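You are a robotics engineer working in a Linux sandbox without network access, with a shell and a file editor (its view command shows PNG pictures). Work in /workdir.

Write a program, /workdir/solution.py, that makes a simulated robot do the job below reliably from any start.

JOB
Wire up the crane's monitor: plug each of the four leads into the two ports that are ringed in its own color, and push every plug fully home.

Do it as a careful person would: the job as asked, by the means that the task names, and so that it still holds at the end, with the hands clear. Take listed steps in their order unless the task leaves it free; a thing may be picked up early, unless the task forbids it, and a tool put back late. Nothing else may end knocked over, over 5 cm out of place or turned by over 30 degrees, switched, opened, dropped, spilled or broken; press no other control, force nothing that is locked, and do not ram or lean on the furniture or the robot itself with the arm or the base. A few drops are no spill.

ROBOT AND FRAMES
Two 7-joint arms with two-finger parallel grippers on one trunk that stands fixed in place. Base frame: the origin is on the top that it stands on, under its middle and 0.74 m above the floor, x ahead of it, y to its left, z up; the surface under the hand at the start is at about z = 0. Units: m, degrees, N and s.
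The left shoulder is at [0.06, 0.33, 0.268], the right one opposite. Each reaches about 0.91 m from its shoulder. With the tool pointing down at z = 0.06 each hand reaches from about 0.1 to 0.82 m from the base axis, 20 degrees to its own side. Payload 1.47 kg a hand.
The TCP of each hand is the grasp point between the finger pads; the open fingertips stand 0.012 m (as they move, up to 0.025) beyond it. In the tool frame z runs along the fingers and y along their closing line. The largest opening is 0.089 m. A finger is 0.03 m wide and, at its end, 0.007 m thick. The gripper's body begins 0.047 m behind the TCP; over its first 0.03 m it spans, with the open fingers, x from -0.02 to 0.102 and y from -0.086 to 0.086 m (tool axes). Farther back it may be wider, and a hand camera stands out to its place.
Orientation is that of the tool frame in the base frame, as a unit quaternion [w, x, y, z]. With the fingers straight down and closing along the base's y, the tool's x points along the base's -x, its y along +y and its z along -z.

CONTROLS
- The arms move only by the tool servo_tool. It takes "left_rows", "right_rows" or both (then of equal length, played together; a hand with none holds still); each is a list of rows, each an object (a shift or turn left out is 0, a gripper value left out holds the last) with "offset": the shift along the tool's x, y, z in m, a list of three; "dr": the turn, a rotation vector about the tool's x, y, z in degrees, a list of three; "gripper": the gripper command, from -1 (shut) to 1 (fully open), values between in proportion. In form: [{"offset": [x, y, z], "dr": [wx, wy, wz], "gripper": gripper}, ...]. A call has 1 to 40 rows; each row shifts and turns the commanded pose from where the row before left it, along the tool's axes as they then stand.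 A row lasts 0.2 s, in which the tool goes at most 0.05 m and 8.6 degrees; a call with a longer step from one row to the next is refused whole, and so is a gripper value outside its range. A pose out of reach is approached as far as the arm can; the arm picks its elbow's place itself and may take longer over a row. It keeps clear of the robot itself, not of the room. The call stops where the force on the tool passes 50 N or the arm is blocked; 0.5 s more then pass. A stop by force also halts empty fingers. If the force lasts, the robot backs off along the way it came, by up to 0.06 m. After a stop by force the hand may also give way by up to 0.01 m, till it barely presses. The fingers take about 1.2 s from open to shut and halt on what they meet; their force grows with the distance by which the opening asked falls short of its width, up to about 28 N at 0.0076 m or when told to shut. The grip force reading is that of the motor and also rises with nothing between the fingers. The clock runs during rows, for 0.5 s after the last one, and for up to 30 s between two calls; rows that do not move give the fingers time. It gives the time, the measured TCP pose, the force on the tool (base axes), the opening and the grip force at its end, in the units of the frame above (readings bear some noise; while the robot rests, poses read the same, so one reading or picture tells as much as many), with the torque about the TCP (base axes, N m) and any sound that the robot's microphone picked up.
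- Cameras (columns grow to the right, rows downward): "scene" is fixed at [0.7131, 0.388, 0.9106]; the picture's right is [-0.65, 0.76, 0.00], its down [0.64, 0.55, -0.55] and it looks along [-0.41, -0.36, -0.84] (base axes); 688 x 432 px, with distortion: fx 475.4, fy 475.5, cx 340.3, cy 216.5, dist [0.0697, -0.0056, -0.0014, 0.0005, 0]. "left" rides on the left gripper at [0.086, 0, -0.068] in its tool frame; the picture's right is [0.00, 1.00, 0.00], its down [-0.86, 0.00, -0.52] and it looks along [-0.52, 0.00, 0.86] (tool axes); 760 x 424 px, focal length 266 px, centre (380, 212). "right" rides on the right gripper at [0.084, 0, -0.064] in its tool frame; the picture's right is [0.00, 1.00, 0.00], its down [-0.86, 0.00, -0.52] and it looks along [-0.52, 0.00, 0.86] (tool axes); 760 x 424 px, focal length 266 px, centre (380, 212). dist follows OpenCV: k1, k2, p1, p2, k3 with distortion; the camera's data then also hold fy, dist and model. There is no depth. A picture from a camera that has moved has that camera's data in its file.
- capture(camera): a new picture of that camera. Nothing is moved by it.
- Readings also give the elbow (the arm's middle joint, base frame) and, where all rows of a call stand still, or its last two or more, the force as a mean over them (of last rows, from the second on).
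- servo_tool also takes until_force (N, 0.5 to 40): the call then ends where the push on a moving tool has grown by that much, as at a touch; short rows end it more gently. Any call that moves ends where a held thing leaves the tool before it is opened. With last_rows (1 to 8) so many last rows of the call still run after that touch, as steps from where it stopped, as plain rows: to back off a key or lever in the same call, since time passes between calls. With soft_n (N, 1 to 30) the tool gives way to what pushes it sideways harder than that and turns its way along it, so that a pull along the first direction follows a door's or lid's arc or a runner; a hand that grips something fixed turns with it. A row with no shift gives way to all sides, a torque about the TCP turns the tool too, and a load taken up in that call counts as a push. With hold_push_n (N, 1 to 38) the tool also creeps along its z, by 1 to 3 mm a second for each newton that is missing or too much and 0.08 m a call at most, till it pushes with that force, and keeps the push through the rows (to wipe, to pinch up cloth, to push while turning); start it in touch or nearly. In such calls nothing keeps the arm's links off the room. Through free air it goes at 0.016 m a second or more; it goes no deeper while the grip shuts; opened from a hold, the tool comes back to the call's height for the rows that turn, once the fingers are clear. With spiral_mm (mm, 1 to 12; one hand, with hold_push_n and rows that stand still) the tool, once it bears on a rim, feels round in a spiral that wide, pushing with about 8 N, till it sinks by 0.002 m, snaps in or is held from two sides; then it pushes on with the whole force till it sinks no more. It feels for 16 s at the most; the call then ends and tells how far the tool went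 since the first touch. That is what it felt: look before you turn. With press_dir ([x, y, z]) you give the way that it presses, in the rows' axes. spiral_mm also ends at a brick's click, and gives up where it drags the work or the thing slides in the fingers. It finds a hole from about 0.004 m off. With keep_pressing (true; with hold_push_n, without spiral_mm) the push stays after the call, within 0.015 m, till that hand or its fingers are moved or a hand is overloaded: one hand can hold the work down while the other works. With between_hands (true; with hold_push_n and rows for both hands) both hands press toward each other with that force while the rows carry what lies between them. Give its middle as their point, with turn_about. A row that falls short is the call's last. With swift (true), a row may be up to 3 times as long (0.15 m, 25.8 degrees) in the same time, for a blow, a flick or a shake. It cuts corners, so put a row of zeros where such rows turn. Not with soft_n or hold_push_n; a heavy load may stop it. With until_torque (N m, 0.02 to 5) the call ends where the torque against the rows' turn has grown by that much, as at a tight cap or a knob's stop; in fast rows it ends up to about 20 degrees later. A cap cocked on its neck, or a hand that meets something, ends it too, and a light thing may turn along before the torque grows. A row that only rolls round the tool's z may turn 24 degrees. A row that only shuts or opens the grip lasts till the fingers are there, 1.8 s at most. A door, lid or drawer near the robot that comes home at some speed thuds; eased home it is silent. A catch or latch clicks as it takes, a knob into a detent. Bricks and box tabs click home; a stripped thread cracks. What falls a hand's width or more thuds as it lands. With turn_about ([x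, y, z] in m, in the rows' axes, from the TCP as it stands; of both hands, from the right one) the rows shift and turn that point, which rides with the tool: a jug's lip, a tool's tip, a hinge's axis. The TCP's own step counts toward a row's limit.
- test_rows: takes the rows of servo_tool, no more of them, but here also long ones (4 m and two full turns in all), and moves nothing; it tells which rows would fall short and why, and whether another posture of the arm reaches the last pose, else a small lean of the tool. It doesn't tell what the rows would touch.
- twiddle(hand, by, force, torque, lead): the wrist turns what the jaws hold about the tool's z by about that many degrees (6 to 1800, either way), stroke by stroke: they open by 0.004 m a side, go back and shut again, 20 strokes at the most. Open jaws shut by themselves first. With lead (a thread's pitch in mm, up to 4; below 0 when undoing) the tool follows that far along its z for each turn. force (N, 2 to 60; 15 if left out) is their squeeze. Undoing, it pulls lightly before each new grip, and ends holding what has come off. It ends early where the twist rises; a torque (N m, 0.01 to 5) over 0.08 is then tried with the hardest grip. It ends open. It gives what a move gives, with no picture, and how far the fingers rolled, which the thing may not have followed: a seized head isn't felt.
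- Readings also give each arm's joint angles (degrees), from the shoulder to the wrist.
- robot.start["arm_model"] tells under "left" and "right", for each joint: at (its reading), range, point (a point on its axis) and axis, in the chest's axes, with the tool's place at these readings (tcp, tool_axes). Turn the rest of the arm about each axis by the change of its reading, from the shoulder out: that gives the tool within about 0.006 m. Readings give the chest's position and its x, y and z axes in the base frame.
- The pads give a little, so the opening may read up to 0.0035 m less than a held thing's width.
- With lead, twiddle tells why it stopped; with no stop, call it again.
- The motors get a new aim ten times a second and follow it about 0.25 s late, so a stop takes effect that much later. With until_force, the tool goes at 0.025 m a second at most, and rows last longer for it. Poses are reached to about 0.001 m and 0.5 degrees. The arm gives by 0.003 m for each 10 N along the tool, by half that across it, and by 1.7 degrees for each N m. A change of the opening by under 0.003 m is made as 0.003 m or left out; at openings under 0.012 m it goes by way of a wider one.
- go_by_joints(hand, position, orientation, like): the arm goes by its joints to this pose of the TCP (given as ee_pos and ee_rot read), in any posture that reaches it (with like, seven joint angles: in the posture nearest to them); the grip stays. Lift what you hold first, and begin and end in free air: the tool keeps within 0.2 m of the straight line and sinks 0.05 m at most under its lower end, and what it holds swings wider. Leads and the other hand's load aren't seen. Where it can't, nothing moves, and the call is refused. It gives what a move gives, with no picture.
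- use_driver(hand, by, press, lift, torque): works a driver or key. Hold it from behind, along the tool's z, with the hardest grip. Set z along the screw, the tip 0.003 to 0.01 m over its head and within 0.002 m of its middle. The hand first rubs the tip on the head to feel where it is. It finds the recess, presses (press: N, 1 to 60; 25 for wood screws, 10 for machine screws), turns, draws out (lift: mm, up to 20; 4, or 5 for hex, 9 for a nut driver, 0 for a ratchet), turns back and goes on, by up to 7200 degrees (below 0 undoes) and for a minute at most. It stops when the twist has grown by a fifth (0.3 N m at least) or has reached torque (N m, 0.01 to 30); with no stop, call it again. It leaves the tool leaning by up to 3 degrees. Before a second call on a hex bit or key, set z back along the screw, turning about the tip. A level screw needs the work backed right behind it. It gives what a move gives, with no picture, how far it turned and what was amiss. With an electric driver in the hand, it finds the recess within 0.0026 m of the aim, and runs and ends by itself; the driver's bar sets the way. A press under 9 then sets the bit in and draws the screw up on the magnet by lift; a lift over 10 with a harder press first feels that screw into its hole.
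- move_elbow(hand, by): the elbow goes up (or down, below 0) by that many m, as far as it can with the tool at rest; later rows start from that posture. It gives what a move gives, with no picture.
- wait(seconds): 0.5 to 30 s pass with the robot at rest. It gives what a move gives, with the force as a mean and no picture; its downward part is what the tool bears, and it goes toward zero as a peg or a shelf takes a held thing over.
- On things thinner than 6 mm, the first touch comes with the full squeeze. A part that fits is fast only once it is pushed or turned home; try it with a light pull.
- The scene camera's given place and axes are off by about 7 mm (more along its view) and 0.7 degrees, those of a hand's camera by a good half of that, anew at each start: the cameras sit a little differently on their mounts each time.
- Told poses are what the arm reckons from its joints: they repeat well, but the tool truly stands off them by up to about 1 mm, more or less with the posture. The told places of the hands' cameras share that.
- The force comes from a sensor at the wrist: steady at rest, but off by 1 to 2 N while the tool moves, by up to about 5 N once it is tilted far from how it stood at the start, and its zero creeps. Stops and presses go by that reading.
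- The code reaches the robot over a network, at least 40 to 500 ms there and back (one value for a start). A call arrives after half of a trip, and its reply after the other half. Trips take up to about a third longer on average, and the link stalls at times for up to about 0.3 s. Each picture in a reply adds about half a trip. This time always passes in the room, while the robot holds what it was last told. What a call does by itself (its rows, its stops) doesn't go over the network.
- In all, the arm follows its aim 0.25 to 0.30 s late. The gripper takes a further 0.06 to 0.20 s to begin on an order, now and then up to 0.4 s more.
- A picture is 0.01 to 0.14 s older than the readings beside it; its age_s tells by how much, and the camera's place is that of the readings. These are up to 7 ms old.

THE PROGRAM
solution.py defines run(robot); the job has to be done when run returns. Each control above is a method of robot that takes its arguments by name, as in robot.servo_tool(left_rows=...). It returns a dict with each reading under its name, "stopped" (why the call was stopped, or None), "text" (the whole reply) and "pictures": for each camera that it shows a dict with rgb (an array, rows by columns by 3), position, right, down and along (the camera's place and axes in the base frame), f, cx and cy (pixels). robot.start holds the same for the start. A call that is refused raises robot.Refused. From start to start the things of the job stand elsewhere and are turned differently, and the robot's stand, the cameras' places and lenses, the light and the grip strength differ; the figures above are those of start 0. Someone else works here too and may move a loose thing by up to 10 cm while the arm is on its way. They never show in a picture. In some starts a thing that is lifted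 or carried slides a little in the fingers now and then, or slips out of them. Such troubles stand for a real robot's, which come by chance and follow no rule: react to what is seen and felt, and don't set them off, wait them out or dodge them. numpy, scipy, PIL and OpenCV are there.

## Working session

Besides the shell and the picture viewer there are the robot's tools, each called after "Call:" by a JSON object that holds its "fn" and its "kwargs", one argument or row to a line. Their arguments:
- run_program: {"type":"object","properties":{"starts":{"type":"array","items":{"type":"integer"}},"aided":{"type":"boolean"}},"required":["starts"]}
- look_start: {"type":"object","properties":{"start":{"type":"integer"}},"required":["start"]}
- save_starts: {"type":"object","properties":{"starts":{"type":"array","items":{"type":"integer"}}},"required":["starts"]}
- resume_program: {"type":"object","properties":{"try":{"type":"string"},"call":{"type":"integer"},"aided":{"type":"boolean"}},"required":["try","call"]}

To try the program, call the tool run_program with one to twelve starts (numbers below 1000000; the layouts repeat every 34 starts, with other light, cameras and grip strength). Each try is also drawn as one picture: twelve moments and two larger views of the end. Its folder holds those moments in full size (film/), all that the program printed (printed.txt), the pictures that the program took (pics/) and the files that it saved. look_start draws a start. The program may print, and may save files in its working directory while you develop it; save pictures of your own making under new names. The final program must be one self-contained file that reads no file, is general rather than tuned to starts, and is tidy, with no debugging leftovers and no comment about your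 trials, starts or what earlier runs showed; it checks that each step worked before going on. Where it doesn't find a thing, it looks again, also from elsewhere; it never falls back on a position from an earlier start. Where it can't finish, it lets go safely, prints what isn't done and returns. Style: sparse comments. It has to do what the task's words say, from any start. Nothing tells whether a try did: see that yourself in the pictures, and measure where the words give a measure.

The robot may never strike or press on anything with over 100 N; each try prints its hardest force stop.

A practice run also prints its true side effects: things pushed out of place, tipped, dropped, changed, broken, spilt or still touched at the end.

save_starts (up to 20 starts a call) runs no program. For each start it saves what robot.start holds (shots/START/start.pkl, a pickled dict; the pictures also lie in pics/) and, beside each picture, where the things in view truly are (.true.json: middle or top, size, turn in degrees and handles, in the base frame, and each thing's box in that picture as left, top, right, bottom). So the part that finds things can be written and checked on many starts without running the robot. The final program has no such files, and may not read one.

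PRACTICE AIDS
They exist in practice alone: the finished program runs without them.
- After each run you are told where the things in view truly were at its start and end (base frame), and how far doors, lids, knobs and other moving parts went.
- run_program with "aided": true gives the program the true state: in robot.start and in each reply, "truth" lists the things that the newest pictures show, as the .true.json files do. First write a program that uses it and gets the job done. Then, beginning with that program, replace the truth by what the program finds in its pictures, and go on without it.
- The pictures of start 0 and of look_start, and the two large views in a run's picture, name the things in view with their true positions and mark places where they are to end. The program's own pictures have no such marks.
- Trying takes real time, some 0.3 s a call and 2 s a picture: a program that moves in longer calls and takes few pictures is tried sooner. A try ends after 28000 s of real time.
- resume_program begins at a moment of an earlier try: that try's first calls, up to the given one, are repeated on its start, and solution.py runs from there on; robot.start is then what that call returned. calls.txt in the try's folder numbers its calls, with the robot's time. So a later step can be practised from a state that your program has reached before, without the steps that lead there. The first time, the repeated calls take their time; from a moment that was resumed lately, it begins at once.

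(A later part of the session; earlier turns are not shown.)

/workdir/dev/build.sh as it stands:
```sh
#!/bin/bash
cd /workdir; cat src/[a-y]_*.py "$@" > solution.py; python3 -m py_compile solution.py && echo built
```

```bash
cd /workdir && dev/build.sh dev/hooks.py && cat src/a_base.py src/b_arm.py src/c_ports.py
```

```text
built
"""Plugs each of the four leads into the two ports that are ringed in its color."""
from contextlib import suppress
from dataclasses import dataclass, replace
from functools import cache, cached_property

import cv2
import numpy as np
from scipy.ndimage import map_coordinates
from scipy.optimize import least_squares
from scipy.spatial.transform import Rotation

UP = np.array([0.0, 0.0, 1.0])
COLORS = ("red", "yellow", "green", "blue")

# Sizes of the parts, in m.
BODY, BOOT, THICK, CORD = 0.028, 0.012, 0.012, 0.004
WIDTH = {"red": 0.012, "yellow": 0.012, "green": 0.012, "blue": 0.021}
PIN = {"red": 0.010, "yellow": 0.010, "green": 0.014, "blue": 0.009}
CORD_LENGTH = {"red": 0.48, "yellow": 0.36, "green": 0.36, "blue": 0.36}
RING, RING_STRETCH = 0.00975, {"red": 0.0, "yellow": 0.0, "green": 0.0, "blue": 0.004}
PORT_HEIGHT, DEVICE_HEIGHT = 0.045, 0.08

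FULL_OPENING, SHOULDER = 0.089, (0.06, 0.33)
POSTURE = [46, -67, -39, 142, -36, 98, -157]
SAFE_HEIGHT, CARRY_HEIGHT = 0.125, 0.11
# Forces in N: the most to pull on a cord at first, and the pushes on a plug.
TUG, FIRM, HARD = 5, 17, 30
STRIDE = 0.007


def heading(yaw, pitch=0.0):
    return np.array([np.cos(yaw) * np.cos(pitch), np.sin(yaw) * np.cos(pitch), np.sin(pitch)])


def frame(yaw, pitch=0.0, roll=0.0):
    """Axes forward, left, up; a positive pitch raises the forward axis."""
    return Rotation.from_euler("ZYX", [yaw, -pitch, roll]).as_matrix()


def hand_axes(yaw, pitch=0.0, roll=0.0):
    """Tool axes with the fingers down and the camera behind them, looking along yaw."""
    return frame(yaw, pitch, roll) * [-1, 1, -1]


def wrap(angle):
    return (angle + np.pi) % (2 * np.pi) - np.pi


def sample(image, pixels):
    spots = pixels.reshape(-1, 2).T[::-1]
    return map_coordinates(image, spots, order=1, mode="nearest").reshape(pixels.shape[:-1])


def lattice(*ranges):
    return np.stack(np.meshgrid(*ranges, indexing="ij"), -1).reshape(-1, len(ranges))


def finger_reach(opening):
    """How far the fingertips stand beyond the TCP."""
    return np.sqrt(0.055 ** 2 - (opening / 2 - 0.009) ** 2) - 0.03


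def finger_boxes(opening):
    """Corners, in the tool frame, of boxes round each finger and its knuckle."""
    tip, half = finger_reach(opening), opening / 2
    boxes = []
    for side in (-1, 1):
        for near, far in (((0.015, 0.0, 0.007, 0.0), (0.015, 0.0, 0.013, 0.038)),
                          ((0.017, 0.003, 0.018, 0.038), (0.018, 0.0, 0.035, 0.075))):
            boxes.append(np.vstack([lattice([-x, x], side * (half + np.array([inner, outer])), [tip - back])
                                    for x, inner, outer, back in (near, far)]))
    return boxes


class View:
    """A hand camera's picture, placed by the told pose and that camera's mount error."""

    def __init__(self, picture, arm):
        self.rgb, self.arm = picture["rgb"], arm
        self.f, self.centre = picture["f"], np.array([picture["cx"], picture["cy"]])
        axes = np.array([picture["right"], picture["down"], picture["along"]]).T
        self.told = np.array(picture["position"]), Rotation.from_matrix(axes).as_matrix()
        self.hand = arm.pos, arm.axes, arm.width
        self.place(arm.mount)

    def place(self, mount):
        self.pos = self.told[0] + self.told[1] @ mount[:3]
        self.axes = self.told[1] @ Rotation.from_rotvec(mount[3:]).as_matrix()

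    def project(self, points):
        local = (points - self.pos) @ self.axes
        return self.centre + self.f * local[..., :2] / np.maximum(local[..., 2:], 1e-4)

    def rays(self, pixels):
        flat = (pixels - self.centre) / self.f
        return np.concatenate([flat, np.ones_like(flat[..., :1])], -1) @ self.axes.T

    def on_plane(self, pixels, point, normal):
        rays = self.rays(np.asarray(pixels, float))
        return self.pos + rays * ((point - self.pos) @ normal / (rays @ normal))[..., None]

    def shows(self, pixels, margin=2):
        size = np.array(self.rgb.shape[1::-1])
        return np.all((pixels >= margin) & (pixels <= size - 1 - margin), axis=-1)

    @cached_property
    def tints(self):
        """Per color, a log ratio of channels with the tone curve undone: alike in sun and shade."""
        smooth = cv2.GaussianBlur(self.rgb.astype(np.float32), (0, 0), 0.8)
        white = max(np.percentile(cv2.GaussianBlur(smooth.max(2), (0, 0), 1.5), 99.99), 190)
        r, g, b = cv2.split(np.log((smooth + 12) / (np.maximum(white - smooth, 0) + 10)).astype(np.float32))
        return {"red": r - np.maximum(g, b), "yellow": np.minimum(r, g) - b,
                "green": g - np.maximum(r, b), "blue": b - (r + g) / 2}

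    @cached_property
    def paints(self):
        """Per color, about 0 on the bare top and 1 or more on a lead of that color."""
        smooth = cv2.GaussianBlur(self.rgb, (0, 0), 0.8)
        lit = smooth[..., 1] > 0.55 * smooth[..., 1].max()
        paints = {"green": (self.tints["green"] - 0.05) / 0.6, "blue": (self.tints["blue"] - 0.3) / 0.8}
        for color, weak, full in (("red", 1, 0.7), ("yellow", 2, 0.4)):
            level, tint = smooth[..., weak][lit] // 6, self.tints[color][lit]
            common = np.flatnonzero(np.bincount(level, minlength=1) > 3000)
            base = 0.55
            if len(common):
                wood = np.maximum.accumulate([np.percentile(tint[level == k], 75) for k in common])
                base = np.interp(smooth[..., weak], np.r_[common[0] * 6 - 30, common * 6 + 3],
                                 np.r_[np.clip(wood[0], 0.4, 0.7), wood])
            paints[color] = (self.tints[color] - base) / full
        paints["red"] = np.minimum(paints["red"], 3 * (self.tints["red"] - self.tints["yellow"]))
        return {color: np.maximum(paint, 0).astype(np.float32) for color, paint in paints.items()}

    @cached_property
    def fat_paints(self):
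        return {color: cv2.dilate(paint, np.ones((3, 3), np.uint8)) for color, paint in self.paints.items()}

    @cached_property
    def fingers(self):
        """Mask of what the hand's own fingers hide."""
        pos, axes, opening = self.hand
        mask = np.zeros(self.rgb.shape[:2], np.uint8)
        for corners in finger_boxes(opening):
            outline = cv2.convexHull(self.project(pos + corners @ axes.T).round().astype(np.int32))
            cv2.fillConvexPoly(mask, outline, 1)
        return cv2.dilate(mask, np.ones((5, 5), np.uint8)).astype(np.float32)

    def sees(self, pixels):
        return self.shows(pixels) & (sample(self.fingers, pixels) < 0.5)


class Arm:
    """One arm; aim is the pose that it was last told, ports are the ports as its camera places them."""

    def __init__(self, robot, name):
        self.robot, self.name = robot, name
        self.side = 1 if name == "left" else -1
        self.mount = np.zeros(6)
        self.ports = []
        self.shut = False
        self.heard = {"snap": 0, "pop": 0}
        self.read(robot.start)
        self.aim = self.pos, self.axes

    def read(self, reply):
        w, x, y, z = reply[self.name + "_ee_rot"]
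        self.pos = np.array(reply[self.name + "_ee_pos"])
        self.axes = Rotation.from_quat([x, y, z, w]).as_matrix()
        self.force = np.array(reply[self.name + "_contact_force"])
        self.width = reply[self.name + "_gripper_width"]
        self.joints = np.array(reply[self.name + "_joint angles"])
        self.stopped = reply["stopped"]
        for sound in self.heard:
            self.heard[sound] += any("heard" in line and sound in line for line in reply["text"].splitlines())

    @property
    def yaw(self):
        return np.arctan2(-self.axes[1, 0], -self.axes[0, 0])

    @property
    def holding(self):
        return self.shut and self.width > 0.0015

    def rows(self, pos, axes, step):
        start, now = self.aim
        turn = Rotation.from_matrix(now.T @ axes).as_rotvec()
        count = int(np.ceil(np.clip(max(np.linalg.norm(pos - start) / step, np.linalg.norm(turn) / 0.13), 1, 38)))
        rows = []
        for _ in range(count):
            rows.append({"offset": (now.T @ (pos - start) / count).tolist(),
                         "dr": np.degrees(turn / count).tolist()})
            now = now @ Rotation.from_rotvec(turn / count).as_matrix()
        return rows

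    def play(self, rows, opening=None, **options):
        if opening is not None:
            rows[0]["gripper"] = min(2 * opening / FULL_OPENING - 1, 1)
            self.shut = opening == 0
        self.read(self.robot.servo_tool(**{self.name + "_rows": rows}, **options))
        if self.stopped:
            self.aim = self.pos, self.axes

    def move(self, pos, axes=None, step=0.035, **options):
        """Goes straight to a pose and tells whether it got there."""
        pos = np.array(pos, float)
        axes = self.aim[1] if axes is None else axes
        self.play(self.rows(pos, axes, step) + [{}, {}], **options)
        if not self.stopped and np.linalg.norm(self.pos - pos) > 0.002:
            self.play([{}] * 3)
        turned = Rotation.from_matrix(self.axes.T @ axes).magnitude()
        there = not self.stopped and np.linalg.norm(self.pos - pos) < 0.005 and turned < 0.04
        self.aim = (pos, axes) if there else (self.pos, self.axes)
        return there

    def press(self, pos, axes):
        """Aims at a pose close by, whether or not the hand can follow."""
        rows, self.aim = self.rows(pos, axes, 0.003), (pos, axes)
        self.play(rows + [{}, {}])

    def travel(self, pos, yaw=0.0, pitch=0.0, height=SAFE_HEIGHT, opening=None, **options):
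        """Goes to a pose by way of a height that clears the plugs and devices."""
        if self.pos[2] < height - 0.005 and not self.move([*self.aim[0][:2], height], **options):
            return False
        over = np.array([*pos[:2], max(pos[2], height)])
        if abs(yaw - self.yaw) > 2.5:
            self.move((self.aim[0] + over) / 2, hand_axes((yaw + self.yaw) / 2), **options)
        there = self.move(over, hand_axes(yaw, pitch), opening=opening, **options)
        return there and (pos[2] >= height or self.move(pos, **options))

    def park(self):
        """Goes out of the other arm's way, and back to the usual posture if the arm has wound up in another."""
        home = np.array([0.3, self.side * 0.42, 0.28])
        if np.linalg.norm(self.aim[0] - home) < 0.01:
            return
        if not self.travel(home, opening=FULL_OPENING):
            self.move([*self.pos[:2], home[2]])
        if np.abs(self.joints - POSTURE).max() > 25 and self.pos[2] > 0.18:
            with suppress(self.robot.Refused):
                self.read(self.robot.go_by_joints(hand=self.name, position=home.tolist(),
                                                  orientation=[0, 0, 1, 0], like=POSTURE))
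                self.aim = self.pos, self.axes

    def reaches(self, point, yaw):
        """Whether the arm, and above all its last joint, allows the hand upright at that place."""
        out = point[0] - SHOULDER[0], self.side * point[1] - SHOULDER[1]
        return (0.19 < np.hypot(*out) < 0.68 and self.side * point[1] > -0.2 and point[0] > 0.13
                and np.arctan2(out[1], out[0]) - 0.8 < self.side * yaw < 2.7)

    def grip(self, opening):
        self.play([{}], opening)

    def take(self, width):
        """Closes gently down to that width, and squeezes only if nothing wider is in the way."""
        openings = np.arange(width, self.width, 0.004)[::-1]
        self.play([{"gripper": 2 * opening / FULL_OPENING - 1} for opening in openings] + [{}])
        trace("gentle", self, width)
        if self.width < width + 0.0015:
            self.grip(0)

    def let_go(self):
        """Lowers what the hand holds onto whatever is below, and opens."""
        self.move([*self.pos[:2], 0.022], hand_axes(self.yaw), step=0.003, until_force=4)
        self.press(self.pos + UP * 0.001, self.aim[1])
        self.grip(self.width + 0.016)

    def look(self):
        return View(self.robot.capture(camera=self.name)["pictures"][self.name], self)

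    def own(self, port):
        return next((own for own in self.ports
                     if own.color == port.color and np.linalg.norm(own.pos - port.pos) < 0.025), None)

    def serves(self, port):
        return self.own(port) is not None and self.reaches(port.pos - port.inward * 0.04, port.yaw)


# The camera's place and a line of sight clear of the fingers, in the tool frame.
CAMERA, SIGHT = np.array([0.086, 0, -0.068]), np.array([-0.616, 0, 0.788])
# Yaw, pitch and roll (degrees) and distance of the looks at the rings.
RING_VIEWS = ((0, 25, 0, 0.19), (30, 15, 0, 0.19), (-15, 0, 0, 0.21), (10, 25, 15, 0.22), (-20, 20, 0, 0.18),
              (25, 0, 0, 0.21), (0, 28, -12, 0.18), (30, 20, 0, 0.2), (0, 0, 0, 0.2))


@dataclass(eq=False)
class Port:
    color: str
    pos: np.ndarray
    yaw: float = 0.0

    @property
    def inward(self):
        return heading(self.yaw)


def find_rings(view):
    """Gives (color, middle pixel, pixels along the middle of the band) for each whole ring."""
    rings = []
    for color, tint in view.tints.items():
        for least in (0.7, 0.5, 0.95, 0.35, 1.25):
            mask = (tint > least).astype(np.uint8)
            outlines, tree = cv2.findContours(mask, cv2.RETR_CCOMP, cv2.CHAIN_APPROX_NONE)
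            for i, hole in enumerate(outlines):
                if tree[0, i, 3] < 0 or len(hole) < 14:
                    continue
                outer = outlines[tree[0, i, 3]]
                area = cv2.contourArea(outer)
                middle, size, tilt = cv2.fitEllipse(outer)
                middle = np.array(middle)
                if (not 0.2 < cv2.contourArea(hole) / area < 0.7
                        or abs(np.pi * size[0] * size[1] / 4 / area - 1) > 0.06
                        or any(np.linalg.norm(middle - ring[1]) < 8 for ring in rings)):
                    continue
                band = ring_band(view, tint, middle, size, np.radians(tilt))
                if len(band) >= 26 and color == max(COLORS, key=lambda c: sample(view.tints[c], band).mean()):
                    rings.append((color, middle, band))
    return rings


def ring_band(view, tint, middle, size, tilt):
    angles = np.linspace(0, 2 * np.pi, 32, endpoint=False)
    spokes = np.stack([np.cos(angles) * size[0], np.sin(angles) * size[1]], -1) / 2 @ frame(tilt)[:2, :2].T
    reach = np.linspace(0.4, 1.25, 86)
    band = []
    for spoke, profile in zip(spokes, sample(tint, middle + spokes[:, None] * reach[:, None])):
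        peak = 20 + np.argmax(profile[20:60])
        faint = np.flatnonzero(profile < (profile[peak] + profile.min()) / 2)
        inner, outer = faint[faint < peak], faint[faint > peak]
        if len(inner) and len(outer) and view.shows(middle + spoke * 1.15):
            band.append(middle + spoke * (reach[inner[-1]] + reach[outer[0]]) / 2)
    return np.array(band)


def note_rings(view, ports, sightings):
    for color, middle, band in find_rings(view):
        pos = view.on_plane(middle, PORT_HEIGHT * UP, UP)
        scale = np.ptp(band, axis=0).max() / view.f * np.linalg.norm(pos - view.pos) / (2 * RING)
        if (pos - view.pos) @ view.axes[:, 2] < 0.05 or not 0.5 < scale < 3.5:
            continue
        near = [p for p in ports if p.color == color and np.linalg.norm(p.pos - pos) < 0.05]
        if not near:
            ports.append(Port(color, pos))
        sightings.append((view, near[0] if near else ports[-1], band))


def adjust(arm, ports, sightings):
    """Fits the camera's mount and the ports' poses to all the rings seen; gives the typical miss."""
    views = list({id(s[0]): s[0] for s in sightings}.values())

    def misses(x):
        for view in views:
            view.place(x[:6])
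        poses = x[6:].reshape(-1, 4)
        out = [x[:3] / 0.03, x[3:6] / 0.05, poses[:, 3] / 0.5]
        for view, port, band in sightings:
            pose = poses[ports.index(port)]
            inward = heading(pose[3])
            flat = view.on_plane(band, pose[:3], inward) - pose[:3]
            across = np.maximum(np.abs(flat @ np.cross(UP, inward)) - RING_STRETCH[port.color], 0)
            out.append((np.hypot(across, flat[:, 2]) - RING) * view.f / np.linalg.norm(pose[:3] - view.pos))
        return np.concatenate(out)

    def middle_misses(x):
        for view in views:
            view.place(x[:6])
        poses = x[6:].reshape(-1, 4)
        out = [x[:3] / 0.01, x[3:6] / 0.02, poses[:, 3], (poses[:, 2] - PORT_HEIGHT) / 0.02]
        out += [view.project(poses[ports.index(port), :3]) - band.mean(0) for view, port, band in sightings]
        return np.concatenate(out)

    x = np.concatenate([arm.mount] + [[*p.pos, p.yaw] for p in ports])
    x = least_squares(middle_misses, x, loss="soft_l1", x_scale=0.001, max_nfev=40).x
    fit = least_squares(misses, x, loss="soft_l1", f_scale=0.4, x_scale=0.001, max_nfev=25)
    arm.mount = fit.x[:6]
    for port, pose in zip(ports, fit.x[6:].reshape(-1, 4)):
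        port.pos, port.yaw = pose[:3], pose[3]
    return np.median(np.abs(fit.fun))


def level(arm):
    """The rings fix the camera's height least well; the ports' height over the top does it better."""
    error = np.median([port.pos[2] for port in arm.ports]) - PORT_HEIGHT
    if abs(error) < 0.004:
        arm.mount[:3] += error * np.array([0, -0.52, 0.86])
        for port in arm.ports:
            port.pos = port.pos - error * UP


def learn_ports(arm, ports, sightings, shift):
    """Looks at the ports on the arm's side from many angles, which also calibrates its camera."""
    for x, y in ((0.34, 0.3), (0.34, 0.05), (0.28, 0.15), (0.42, 0.3), (0.42, 0.05)):
        arm.travel([x, arm.side * (y + shift), 0.19 if x < 0.4 else 0.27], pitch=0.35)
        note_rings(arm.look(), ports, sightings)
        across = [arm.side * port.pos[1] for port in ports if arm.side * port.pos[1] > -0.15]
        if y < 0.1 and len(across) >= 3:
            break
    if not across:
        return
    front = np.median([port.pos[0] for port in ports])
    stations = np.linspace(min(across) + 0.03, max(across) - 0.02, len(RING_VIEWS)) + shift
    for y, (yaw, pitch, roll, distance) in zip(stations, RING_VIEWS):
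        axes = hand_axes(*np.radians([arm.side * yaw, pitch, arm.side * roll]))
        pos = [front, arm.side * y, PORT_HEIGHT] - axes @ (CAMERA + distance * SIGHT)
        arm.move([min(pos[0], front - 0.05), pos[1], max(pos[2], 0.11)], axes)
        note_rings(arm.look(), ports, sightings)
    arm.ports = [port for port in ports
                 if sum(seen is port for _, seen, _ in sightings) >= 3 and abs(port.pos[0] - front) < 0.06]
    if arm.ports:
        adjust(arm, arm.ports, [sighting for sighting in sightings if sighting[1] in arm.ports])
        level(arm)
```

```bash
cd /workdir && cat src/d_plugs.py src/e_bench.py src/f_push.py
```

```text
@dataclass(eq=False)
class Plug:
    """pos is the middle of the body's front face; support is 0 for a plug known only by its cord."""
    color: str
    pos: np.ndarray
    yaw: float
    pitch: float = 0.0
    roll: float = 0.0
    support: float = 0.0
    cord: np.ndarray = None

    @property
    def axes(self):
        return frame(self.yaw, self.pitch, self.roll)

    @property
    def middle(self):
        return self.at(-BODY / 2)

    def world(self, points):
        return self.pos + np.asarray(points) @ self.axes.T

    def at(self, along):
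        return self.world([along, 0, 0])

    def place(self, back):
        """Point and yaw of the plug, or of its cord, so far behind the body's front."""
        if back < BODY + BOOT:
            return self.at(-back), self.yaw
        k = round((back - BODY - BOOT) / STRIDE)
        x, y, _ = self.cord[k - 2] - self.cord[k + 2]
        return self.cord[k], np.arctan2(y, x)

    def shifted(self, by):
        """Moved along its own axes and turned about the middle of its body."""
        moved = replace(self, yaw=self.yaw + by[3], pitch=self.pitch + by[4], roll=self.roll + by[5])
        moved.pos = self.middle + self.axes @ by[:3] + moved.axes[:, 0] * BODY / 2
        return moved


def barrel(*hoops):
    angles = np.linspace(0, 2 * np.pi, 24, endpoint=False)
    return np.array([[along, radius * np.cos(a), radius * np.sin(a)] for along, radius in hoops for a in angles])


def body_points(color):
    if WIDTH[color] == THICK:
        return barrel((0, THICK / 2), (-BODY, THICK / 2))
    edge = 0.0015
    ball = np.array([d / np.linalg.norm(d) for d in lattice(*[[-1, 0, 1]] * 3) if d.any()]) * edge
    corners = lattice(*[[-1, 1]] * 3) * (np.array([BODY, WIDTH[color], THICK]) / 2 - edge)
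    return (corners[:, None] + ball).reshape(-1, 3) - [BODY / 2, 0, 0]


SHAPES = {color: body_points(color) for color in COLORS}
TAIL = barrel((-BODY, 0.0042), (-BODY - BOOT - 0.01, 0.003))


def outline(view, plug):
    """Points of the body that lie on its silhouette, with their outward normals in the picture."""
    shape = SHAPES[plug.color]
    pixels = view.project(plug.world(shape))
    hull = cv2.convexHull(pixels.astype(np.float32), returnPoints=False).ravel()
    hull = np.append(hull, hull[0])
    sides = np.diff(pixels[hull], axis=0)
    run = np.r_[0, np.cumsum(np.linalg.norm(sides, axis=1))]
    stops = (np.arange(72) + 0.5) / 72 * run[-1]
    points = np.stack([np.interp(stops, run, shape[hull, k]) for k in range(3)], -1)
    sides = sides[np.searchsorted(run, stops) - 1]
    normals = sides[:, ::-1] * [1, -1] / np.linalg.norm(sides, axis=1, keepdims=True)
    spots = view.project(plug.world(points))
    normals *= np.sign(np.sum(normals * (spots - pixels.mean(0))))
    tail = cv2.convexHull(view.project(plug.world(TAIL)).astype(np.float32))
    free = np.array([cv2.pointPolygonTest(tail, tuple(spot), True) < -0.5 for spot in spots + normals])
    free &= view.sees(spots + 1.5 * normals) & view.sees(spots - 1.5 * normals)
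    return points[free], spots[free], normals[free]


def edges(view, plug, reach):
    """Where the plug's color ends, sought up to reach (m) from its expected silhouette."""
    points, spots, normals = outline(view, plug)
    limit = np.clip(reach * view.f / np.linalg.norm(plug.pos - view.pos), 2, 25)
    steps = np.arange(-limit - 2, limit + 2.01, 0.25)
    paint = sample(view.paints[plug.color], spots[:, None] + normals[:, None] * steps[:, None])
    inner, outer = paint[:, :-16], paint[:, 16:]
    drop = (paint[:, 4:-12] - paint[:, 12:-4]) * np.clip(1.5 - 1.5 * outer / np.maximum(inner, 1), 0, 1)
    best = np.argmax(drop * np.exp(-0.5 * (steps[8:-8] / limit) ** 2), axis=1)
    found = drop[np.arange(len(best)), best] > 0.15
    return points[found], (spots + normals * steps[8:-8][best, None])[found], normals[found], len(points)


def fit_plug(start, views, slack, reaches=(0.004, 0.002, 0.001)):
    """Fits the silhouette; slack is the doubt in along, side, up (m) and yaw, pitch, roll (rad)."""
    slack = np.array(slack, float)
    x = np.zeros(6)

    def misses(x):
        plug = start.shifted(x * slack)
        return np.concatenate([np.sum((view.project(plug.world(points)) - spots) * normals, axis=1)
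                               for view, (points, spots, normals, _) in zip(views, found)])

    for reach in reaches:
        found = [edges(view, start.shifted(x * slack), reach) for view in views]
        for _ in range(4):
            miss = misses(x)
            slope = np.stack([misses(x + step) - miss for step in np.eye(6) * 0.01], -1) / 0.01
            weight = 0.3 / (1 + (miss / (reach * 700)) ** 2)
            x -= np.linalg.solve(slope.T * weight @ slope + np.eye(6), slope.T * weight @ miss + x)
    plug = start.shifted(x * slack)
    plug.support = np.sum(np.abs(misses(x)) < 1.3) / max(sum(f[3] for f in found), 50 * len(views))
    return plug


def plug_pattern(color):
    """Places on the top round a plug (along, side), with the weight that its color has there."""
    half = WIDTH[color] / 2
    parts = [(lattice(np.linspace(-0.026, -0.002, 7), np.linspace(-1, 1, 5) * (half - 0.002)), 1.0),
             (lattice(np.linspace(-0.05, -0.031, 6), [0.0]), 0.3),
             (lattice([0.005, 0.008], np.linspace(-half, half, 5)), -0.5),
             (lattice(np.linspace(-0.028, 0, 6), [-half - 0.005, half + 0.005]), -0.5),
             (lattice([-0.036, -0.042], [-0.0075, 0.0075]), -0.4)]
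    return np.vstack([p for p, _ in parts]), np.concatenate([np.full(len(p), w / len(p)) for p, w in parts])


def find_plugs(view, color, middle, size, hidden):
    """The plugs of one color that lie within size (m, in x and y) of middle; hidden masks pixels."""
    xs, ys = (np.arange(m - s - 0.05, m + s + 0.05, 0.001) for m, s in zip(middle, size))
    pixels = view.project(lattice(xs, ys, [THICK / 2]))
    paint = np.minimum(sample(view.paints[color] * (1 - hidden), pixels), 1) * view.sees(pixels)
    paint = paint.reshape(len(xs), len(ys)).astype(np.float32)
    paint = cv2.morphologyEx(paint, cv2.MORPH_CLOSE, cv2.getStructuringElement(cv2.MORPH_ELLIPSE, (9, 9)))
    cells = 50 + 2 * np.argwhere(cv2.blur(paint, (9, 9))[50:-50:2, 50:-50:2] > 0.6)
    if not len(cells):
        return []
    places, weights = plug_pattern(color)
    yaws = np.radians(np.arange(-180, 180, 10))
    scores = np.stack([sample(paint.T, cells[:, None] + 1000 * (places + [BODY / 2, 0]) @ frame(yaw)[:2, :2].T)
                       @ weights for yaw in yaws], -1)
    spots = np.stack([xs[cells[:, 0]], ys[cells[:, 1]], np.full(len(cells), THICK / 2)], -1)
    plugs = []
    for _ in range(5):
        cell, turn = np.unravel_index(np.argmax(scores), scores.shape)
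        if scores[cell, turn] < 0.75:
            break
        guesses = [Plug(color, spots[cell] + heading(yaws[turn]) * BODY / 2, yaws[turn])]
        if WIDTH[color] > THICK:
            guesses.append(replace(guesses[0], pos=guesses[0].pos + UP * (WIDTH[color] - THICK) / 2, roll=np.pi / 2))
        fits = [fit_plug(guess, [view], (0.005, 0.005, 0.0003, 0.2, 0.005, 0.005)) for guess in guesses]
        best = max(fits, key=lambda fit: fit.support - 0.15 * abs(fit.roll))
        sure = best.support > max(0.55, 1.5 - scores[cell, turn])
        scores[np.linalg.norm(spots - spots[cell], axis=1) < 0.008] = 0
        if sure:
            plugs.append(best)
            along, side, _ = ((spots - best.pos) @ frame(best.yaw)).T
            scores[(along > -BODY - 0.014) & (along < 0.008) & (np.abs(side) < WIDTH[color] / 2 + 0.003)] = 0
    return [plug for plug in plugs if np.all(np.abs(plug.middle[:2] - middle) < np.array(size) - 0.002)]


class Bench:
    """The row of devices, and which of its ports hold a plug."""

    def __init__(self, ports):
        self.ports = sorted(ports, key=lambda port: port.pos[1])
        self.filled = []
        self.front = min(port.pos[0] for port in ports)
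        self.span = self.ports[0].pos[1] - 0.055, self.ports[-1].pos[1] + 0.055

    def free_ports(self, color):
        return [port for port in self.ports if port.color == color and port not in self.filled]

    def seated(self):
        return [Plug(port.color, port.pos, port.yaw) for port in self.filled]

    def covers(self, port, point):
        """From 0 to 1, how much a plug in this port and its cord would hinder a grasp at the point."""
        twin = next((other for other in self.ports if other.color == port.color and other is not port), port)
        arc = np.linspace(0, np.pi / 2, 16)
        back = np.r_[0.0, 0.02, BODY + BOOT + 0.17 * np.sin(arc)]
        across = np.r_[0.0, 0.0, (twin.pos[1] - port.pos[1]) / 2 * (1 - np.cos(arc))]
        distance = np.hypot(port.pos[0] - back - point[0], port.pos[1] + across - point[1])
        return np.max(np.clip((0.058 - distance) / 0.028, 0, 1) * np.interp(back, [0.08, 0.2], [1, 0.35]))

    def hidden(self, view):
        """Mask of the devices and of the plugs that sit in them."""
        blocks = [lattice(self.front + np.linspace(-0.002, 0.09, 4), np.linspace(*self.span, 40),
                          [0.02, DEVICE_HEIGHT])]
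        blocks += [plug.world(SHAPES[plug.color] * [1.2, 1.3, 1.3]) for plug in self.seated()]
        mask = np.zeros(view.rgb.shape[:2], np.uint8)
        for points in blocks:
            points = points[(points - view.pos) @ view.axes[:, 2] > 0.02]
            if len(points) > 2:
                cv2.fillConvexPoly(mask, cv2.convexHull(view.project(points).round().astype(np.int32)), 1)
        return mask

    def room(self, point, yaw, opening):
        """The least gap to the devices and their plugs for a hand that comes down on the top there."""
        tcp = np.array([*point[:2], finger_reach(opening)])
        x, y, z = (tcp + hand_points(opening) @ hand_axes(yaw).T).T
        beside = np.maximum(self.span[0] - y, y - self.span[1])
        gap = min(np.max([self.front - x, beside, z - DEVICE_HEIGHT], axis=0).min(),
                  np.maximum(self.front + 0.04 - x, beside).min())
        for port in self.filled:
            ahead = np.maximum(port.pos[0] - BODY - BOOT - 0.01 - x, 0)
            aside = np.maximum(np.abs(y - port.pos[1]) - WIDTH[port.color] / 2, 0)
            gap = min(gap, np.hypot(ahead, aside)[z < port.pos[2] + THICK].min() - 0.002)
        return gap


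@cache
def hand_points(opening):
    """Points on the fingers, the gripper's body and the camera, in the tool frame."""
    blend = lattice(*[np.linspace(0, 1, 4)] * 3)
    weights = np.stack([np.prod(np.where(corner, blend, 1 - blend), axis=1)
                        for corner in lattice(*[[0, 1]] * 3)[:, [1, 2, 0]]], -1)
    parts = [weights @ corners for corners in finger_boxes(opening)]
    parts.append(lattice([-0.02, 0.02], np.array([-1, 1]) * (opening / 2 + 0.042), [-0.047, -0.077]))
    parts.append(lattice([0.06, 0.105], [-0.025, 0.025], [-0.047, -0.077]))
    return np.vstack(parts)


def follow(views, bench, plug):
    """Points STRIDE apart along the plug's cord, as far as it can be made out (a beam search)."""
    paints = [np.where(bench.hidden(view) + view.fingers > 0, np.nan, np.minimum(view.fat_paints[plug.color], 1))
              for view in views]
    start, yaw, length = plug.at(-BODY - BOOT), plug.yaw + np.pi, CORD_LENGTH[plug.color] + BODY + BOOT + 0.01
    turns, climbs = lattice(np.linspace(-0.45, 0.45, 7), [-0.003, 0, 0.003]).T
    paths = (start + lattice([0], [-0.003, 0, 0.003], np.arange(-0.01, 0.021, 0.005)) @ frame(yaw).T)[:, None]
    yaws, scores = np.full(len(paths), yaw), -40 * np.linalg.norm(paths[:, 0] - start, axis=1)
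    best, top = paths[np.argmax(scores)], 0
    while paths.shape[1] * STRIDE < length and scores.max() > top - 2:
        yaws = (yaws[:, None] + turns).ravel()
        ends = np.repeat(paths[:, -1], len(turns), axis=0)
        ends += np.c_[STRIDE * np.cos(yaws), STRIDE * np.sin(yaws), np.tile(climbs, len(paths))]
        ends[:, 2] = np.clip(ends[:, 2], CORD / 2, 0.07)
        seen, weights = np.zeros(len(ends)), np.full(len(ends), 0.05)
        for view, paint in zip(views, paints):
            pixels = view.project(ends)
            here = sample(paint, pixels)
            weight = view.shows(pixels) * ~np.isnan(here) * np.exp(-np.sum((ends - view.pos) ** 2, axis=1) / 0.08)
            seen += weight * (np.nan_to_num(here) - 0.5)
            weights += weight
        scores = (scores[:, None] - turns ** 2 - 20 * np.abs(climbs)).ravel() + (seen - 0.01) / weights - ends[:, 2]
        order = np.argsort(-scores)
        cells = np.round(np.c_[ends / 0.002, yaws / 0.3][order])
        keep = order[np.sort(np.unique(cells, axis=0, return_index=True)[1])[:120]]
        paths = np.concatenate([paths[keep // len(turns)], ends[keep, None]], axis=1)
        yaws, scores = yaws[keep], scores[keep]
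        if scores[0] > top:
            best, top = paths[0], scores[0]
    return best


def far_end(views, bench, plug):
    """The lead's other plug as its cord suggests it, or None."""
    cord = follow(views, bench, plug)[::-1][round((BODY + BOOT) / STRIDE):]
    if len(cord) * STRIDE < 0.12:
        return None
    x, y, _ = cord[0] - cord[2]
    yaw = np.arctan2(y, x)
    return Plug(plug.color, cord[0] + heading(yaw) * (BODY + BOOT), yaw, cord=cord)


def litter(views, bench, lines, middle, size):
    """Per color, the places near middle that all pictures show covered by that lead, and those on its lines."""
    heights = CORD / 2 + np.array([0, 0.012, 0.024, 0.036])
    places = lattice(*(np.arange(m - size, m + size, 0.002) for m in middle[:2]), heights)
    places = places[places[:, 0] < bench.front - 0.004]
    covered, seen = np.ones((len(COLORS), len(places)), bool), np.zeros(len(places))
    for view in views:
        pixels = view.project(places)
        sees = view.sees(pixels) & (sample(bench.hidden(view), pixels) < 0.5)
        for k, color in enumerate(COLORS):
            covered[k, sees] &= sample(view.fat_paints[color], pixels[sees]) > 0.6
        seen += sees
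    hanging = {port.color for port in bench.filled}
    lying = (places[:, 2] < CORD) & (seen > 0)
    found = {color: places[covered[k] & (lying | (seen > 1) & (color in hanging))] for k, color in enumerate(COLORS)}
    for color, line in lines:
        found[color] = np.vstack([found[color], *np.linspace(line[:-1], line[1:], 7, endpoint=False)])
    return found


def strangers(places, plug):
    """The covered places that the plug and the start of its cord do not account for."""
    along, side, up = ((places[plug.color] - plug.pos) @ frame(plug.yaw)).T
    own = (along < 0.015) & (along > -BODY - BOOT) & (np.abs(side) < WIDTH[plug.color] / 2 + 0.008) & (up < 0.014)
    off = np.linalg.norm(places[plug.color][:, None, :2] - plug.cord[:26, :2], axis=-1)
    own |= np.any(off < 0.011, axis=1)
    return np.vstack([places[color][~own] if color == plug.color else places[color] for color in COLORS])


def in_the_way(points, point, yaw, opening, length=0.034):
    """How many of the points lie where the fingers come down and shut."""
    along, side, _ = ((points - point) @ frame(yaw)).T
    return np.sum((np.abs(along) < length / 2) & (np.abs(side) < opening / 2 + 0.009))


@dataclass
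class Grasp:
    """back is how far behind the body's front the pads' middle lies, turn the hand's yaw off the plug's."""
    back: float
    turn: float
    opening: float
    cost: float

    @property
    def on_body(self):
        return self.back < BODY + BOOT

    @property
    def ready(self):
        """Whether a plug so held can go into a port."""
        return 0.017 < self.back < 0.027 and abs(self.turn) < 1

    def pose(self, plug):
        point, yaw = plug.place(self.back)
        return point, wrap(yaw + self.turn)


# How far behind the body's front the pads may take hold, and how much that is shunned.
BODY_HOLDS = [(0.021, 0), (0.0235, 0.4), (0.026, 1.5), (0.012, 10), (0.032, 10), (0.005, 12)]
CORD_HOLDS = [(0.061 + 0.014 * k, 14 + 1.8 * k) for k in range(10)]


def best_grasp(arm, plug, bench, points=np.zeros((0, 3)), failed=()):
    """The grasp that keeps best clear of the devices and the other leads, unlike those that failed here."""
    failed = [grasp for hand, other, grasp in failed
              if hand is arm and other.color == plug.color and np.linalg.norm(other.pos - plug.pos) < 0.012]
    holds = [hold for hold in CORD_HOLDS if hold[0] < BODY + BOOT + (len(plug.cord) - 4) * STRIDE]
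    options = []
    for back, cost in holds + (BODY_HOLDS if plug.support else []):
        point, along = plug.place(back)
        width = WIDTH[plug.color] if back < BODY + BOOT else 0.012
        for skew, flip, margin in lattice([0, -0.17, 0.17, -0.35, 0.35], [0, 1], [0.02, 0.012]):
            turn = skew + flip * np.pi
            yaw, opening = wrap(along + turn), round(width + margin + 0.03 * abs(skew), 3)
            if arm.reaches(point, yaw) and bench.room(point, yaw, opening) > 0.003:
                crowd = in_the_way(points, point, yaw, opening) * (1 if back < BODY + BOOT else 3)
                again = sum(abs(grasp.back - back) < 0.01 and abs(grasp.turn - turn) < 1 for grasp in failed)
                again += sum(grasp.back == back and grasp.turn == turn for grasp in failed)
                options.append(Grasp(back, turn, opening, cost + 6 * abs(skew) + 11 * flip + 60 * (0.02 - margin)
                                     + 0.1 * abs(yaw) + min(crowd / 2, 15 + crowd / 8) + 4 * again))
    return min(options, key=lambda grasp: grasp.cost, default=None)


def best_order(hinders):
    """For each plug, the least total hindrance if it goes first; hinders[i, k] is what i, once in, costs k."""
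    @cache
    def least(left):
        return min((starting(left, first) for first in left), default=0.0)

    def starting(left, first):
        rest = tuple(k for k in left if k != first)
        return sum(hinders[first, k] for k in rest) + least(rest)

    everyone = tuple(range(len(hinders)))
    return [starting(everyone, first) for first in everyone]


def held_offset(arm, color, guess):
    """Where the held plug's front lies from the TCP (forward, left, up), or None if it is not seen there."""
    view = arm.look()
    view.fingers[:] = 0
    hand = arm.axes * [-1, 1, -1]
    start = Plug(color, arm.pos + hand @ guess, arm.yaw, np.arcsin(hand[2, 0]))
    plug = fit_plug(start, [view], (0.004, 0.003, 0.0001, 0.005, 0.002, 0.002))
    trace("held", arm, plug)
    return (plug.pos - arm.pos) @ hand if plug.support > 0.3 else None


def push(arm, yaw, zero, limit, end):
    """Pushes along yaw in short steps that give way sideways, until the force is limit (N) or the TCP at end."""
    axes, snaps = frame(yaw), arm.heard["snap"]
    for _ in range(16):
        force = (arm.force - zero) @ axes
        if arm.heard["snap"] > snaps:
            limit = min(limit, FIRM)
        if -force[0] >= limit or (arm.pos - end) @ axes[:, 0] > 0:
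            break
        step = np.clip(0.0006 * (limit + force[0]), 0.001, 0.003), *np.clip(0.00022 * force[1:], -0.002, 0.002)
        arm.press(arm.aim[0] + axes @ step, hand_axes(yaw))
        trace("push", arm, (yaw, end, zero))


def push_home(arm, yaw, zero, limit, end):
    """Pushes, then eases off to a few newtons; pushes again if easing off drew the plug back."""
    for _ in range(4):
        push(arm, yaw, zero, limit, end)
        deepest = arm.pos
        arm.press(deepest + heading(yaw) * 0.003, hand_axes(yaw))
        trace("ease", arm, ((deepest - arm.pos) @ heading(yaw), zero))
        if (deepest - arm.pos) @ heading(yaw) < 0.0008:
            break


def seat(arm, port, home):
    """Pushes the held plug in from just before the port; tells whether it was heard or seen to go in.

    home is where the TCP should be at the end."""
    def depth():
        return pin + (arm.pos - home) @ port.inward

    pin, snaps, zero = PIN[port.color], arm.heard["snap"], arm.force
    end = home + port.inward * 0.005
    arm.move(home - port.inward * (pin - 0.004), step=0.001, until_force=3)
    trace("push", arm, (port.yaw, end, zero))
    push(arm, port.yaw, zero, 13, end)
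    if arm.heard["snap"] == snaps and depth() < 0.0024:
        arm.press(arm.pos, hand_axes(port.yaw))
        arm.play([{}] * 3, hold_push_n=12, spiral_mm=7, press_dir=[-1, 0, 0])
        arm.aim = arm.pos, arm.axes
        trace("spiral", arm, (port.yaw, end, zero))
        arm.press(arm.pos, hand_axes(port.yaw))
    push_home(arm, port.yaw, zero, FIRM if arm.heard["snap"] > snaps else HARD, end)
    if arm.heard["snap"] > snaps:
        return True
    out = standing_out(arm, port) if depth() > pin - 0.005 else None
    return out is not None and out < 0.003


def standing_out(arm, port):
    """How far the plug between the fingers stands out of its port, or None if there is none."""
    view = arm.look()
    view.fingers[:] = 0
    fits = [fit_plug(Plug(port.color, port.pos - port.inward * out, port.yaw), [view],
                     (0.003, 0.001, 0.0002, 0.03, 0.01, 0.01), (0.003, 0.0015, 0.001)) for out in (0.001, 0.006)]
    best = max(fits, key=lambda fit: fit.support)
    trace("out", arm, (best, port))
    return (port.pos - best.pos) @ port.inward if best.support > 0.4 else None


def make_sure(arm, port, spot, pushed):
    """With the hand at spot round a plug in its port, pushes it home; gives "home", "empty" or "doubtful"."""
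    opening, limit = WIDTH[port.color] + 0.014, FIRM
    for _ in range(4):
        if not pushed:
            zero = arm.force
            arm.grip(0)
            if arm.width < WIDTH[port.color] / 2:
                arm.grip(opening)
                return "empty"
            pushed = abs(arm.width - WIDTH[port.color]) < 0.003
            if pushed:
                push_home(arm, port.yaw, zero, limit, spot + port.inward * 0.006)
        arm.grip(opening)
        out = standing_out(arm, port)
        if pushed and ((out or 0) < 0.006 if limit == HARD else out is not None and out < 0.003):
            return "home"
        arm.move(spot - port.inward * (out or 0), hand_axes(port.yaw), step=0.003, until_force=4)
        pushed, limit = False, HARD
    return "doubtful"
```

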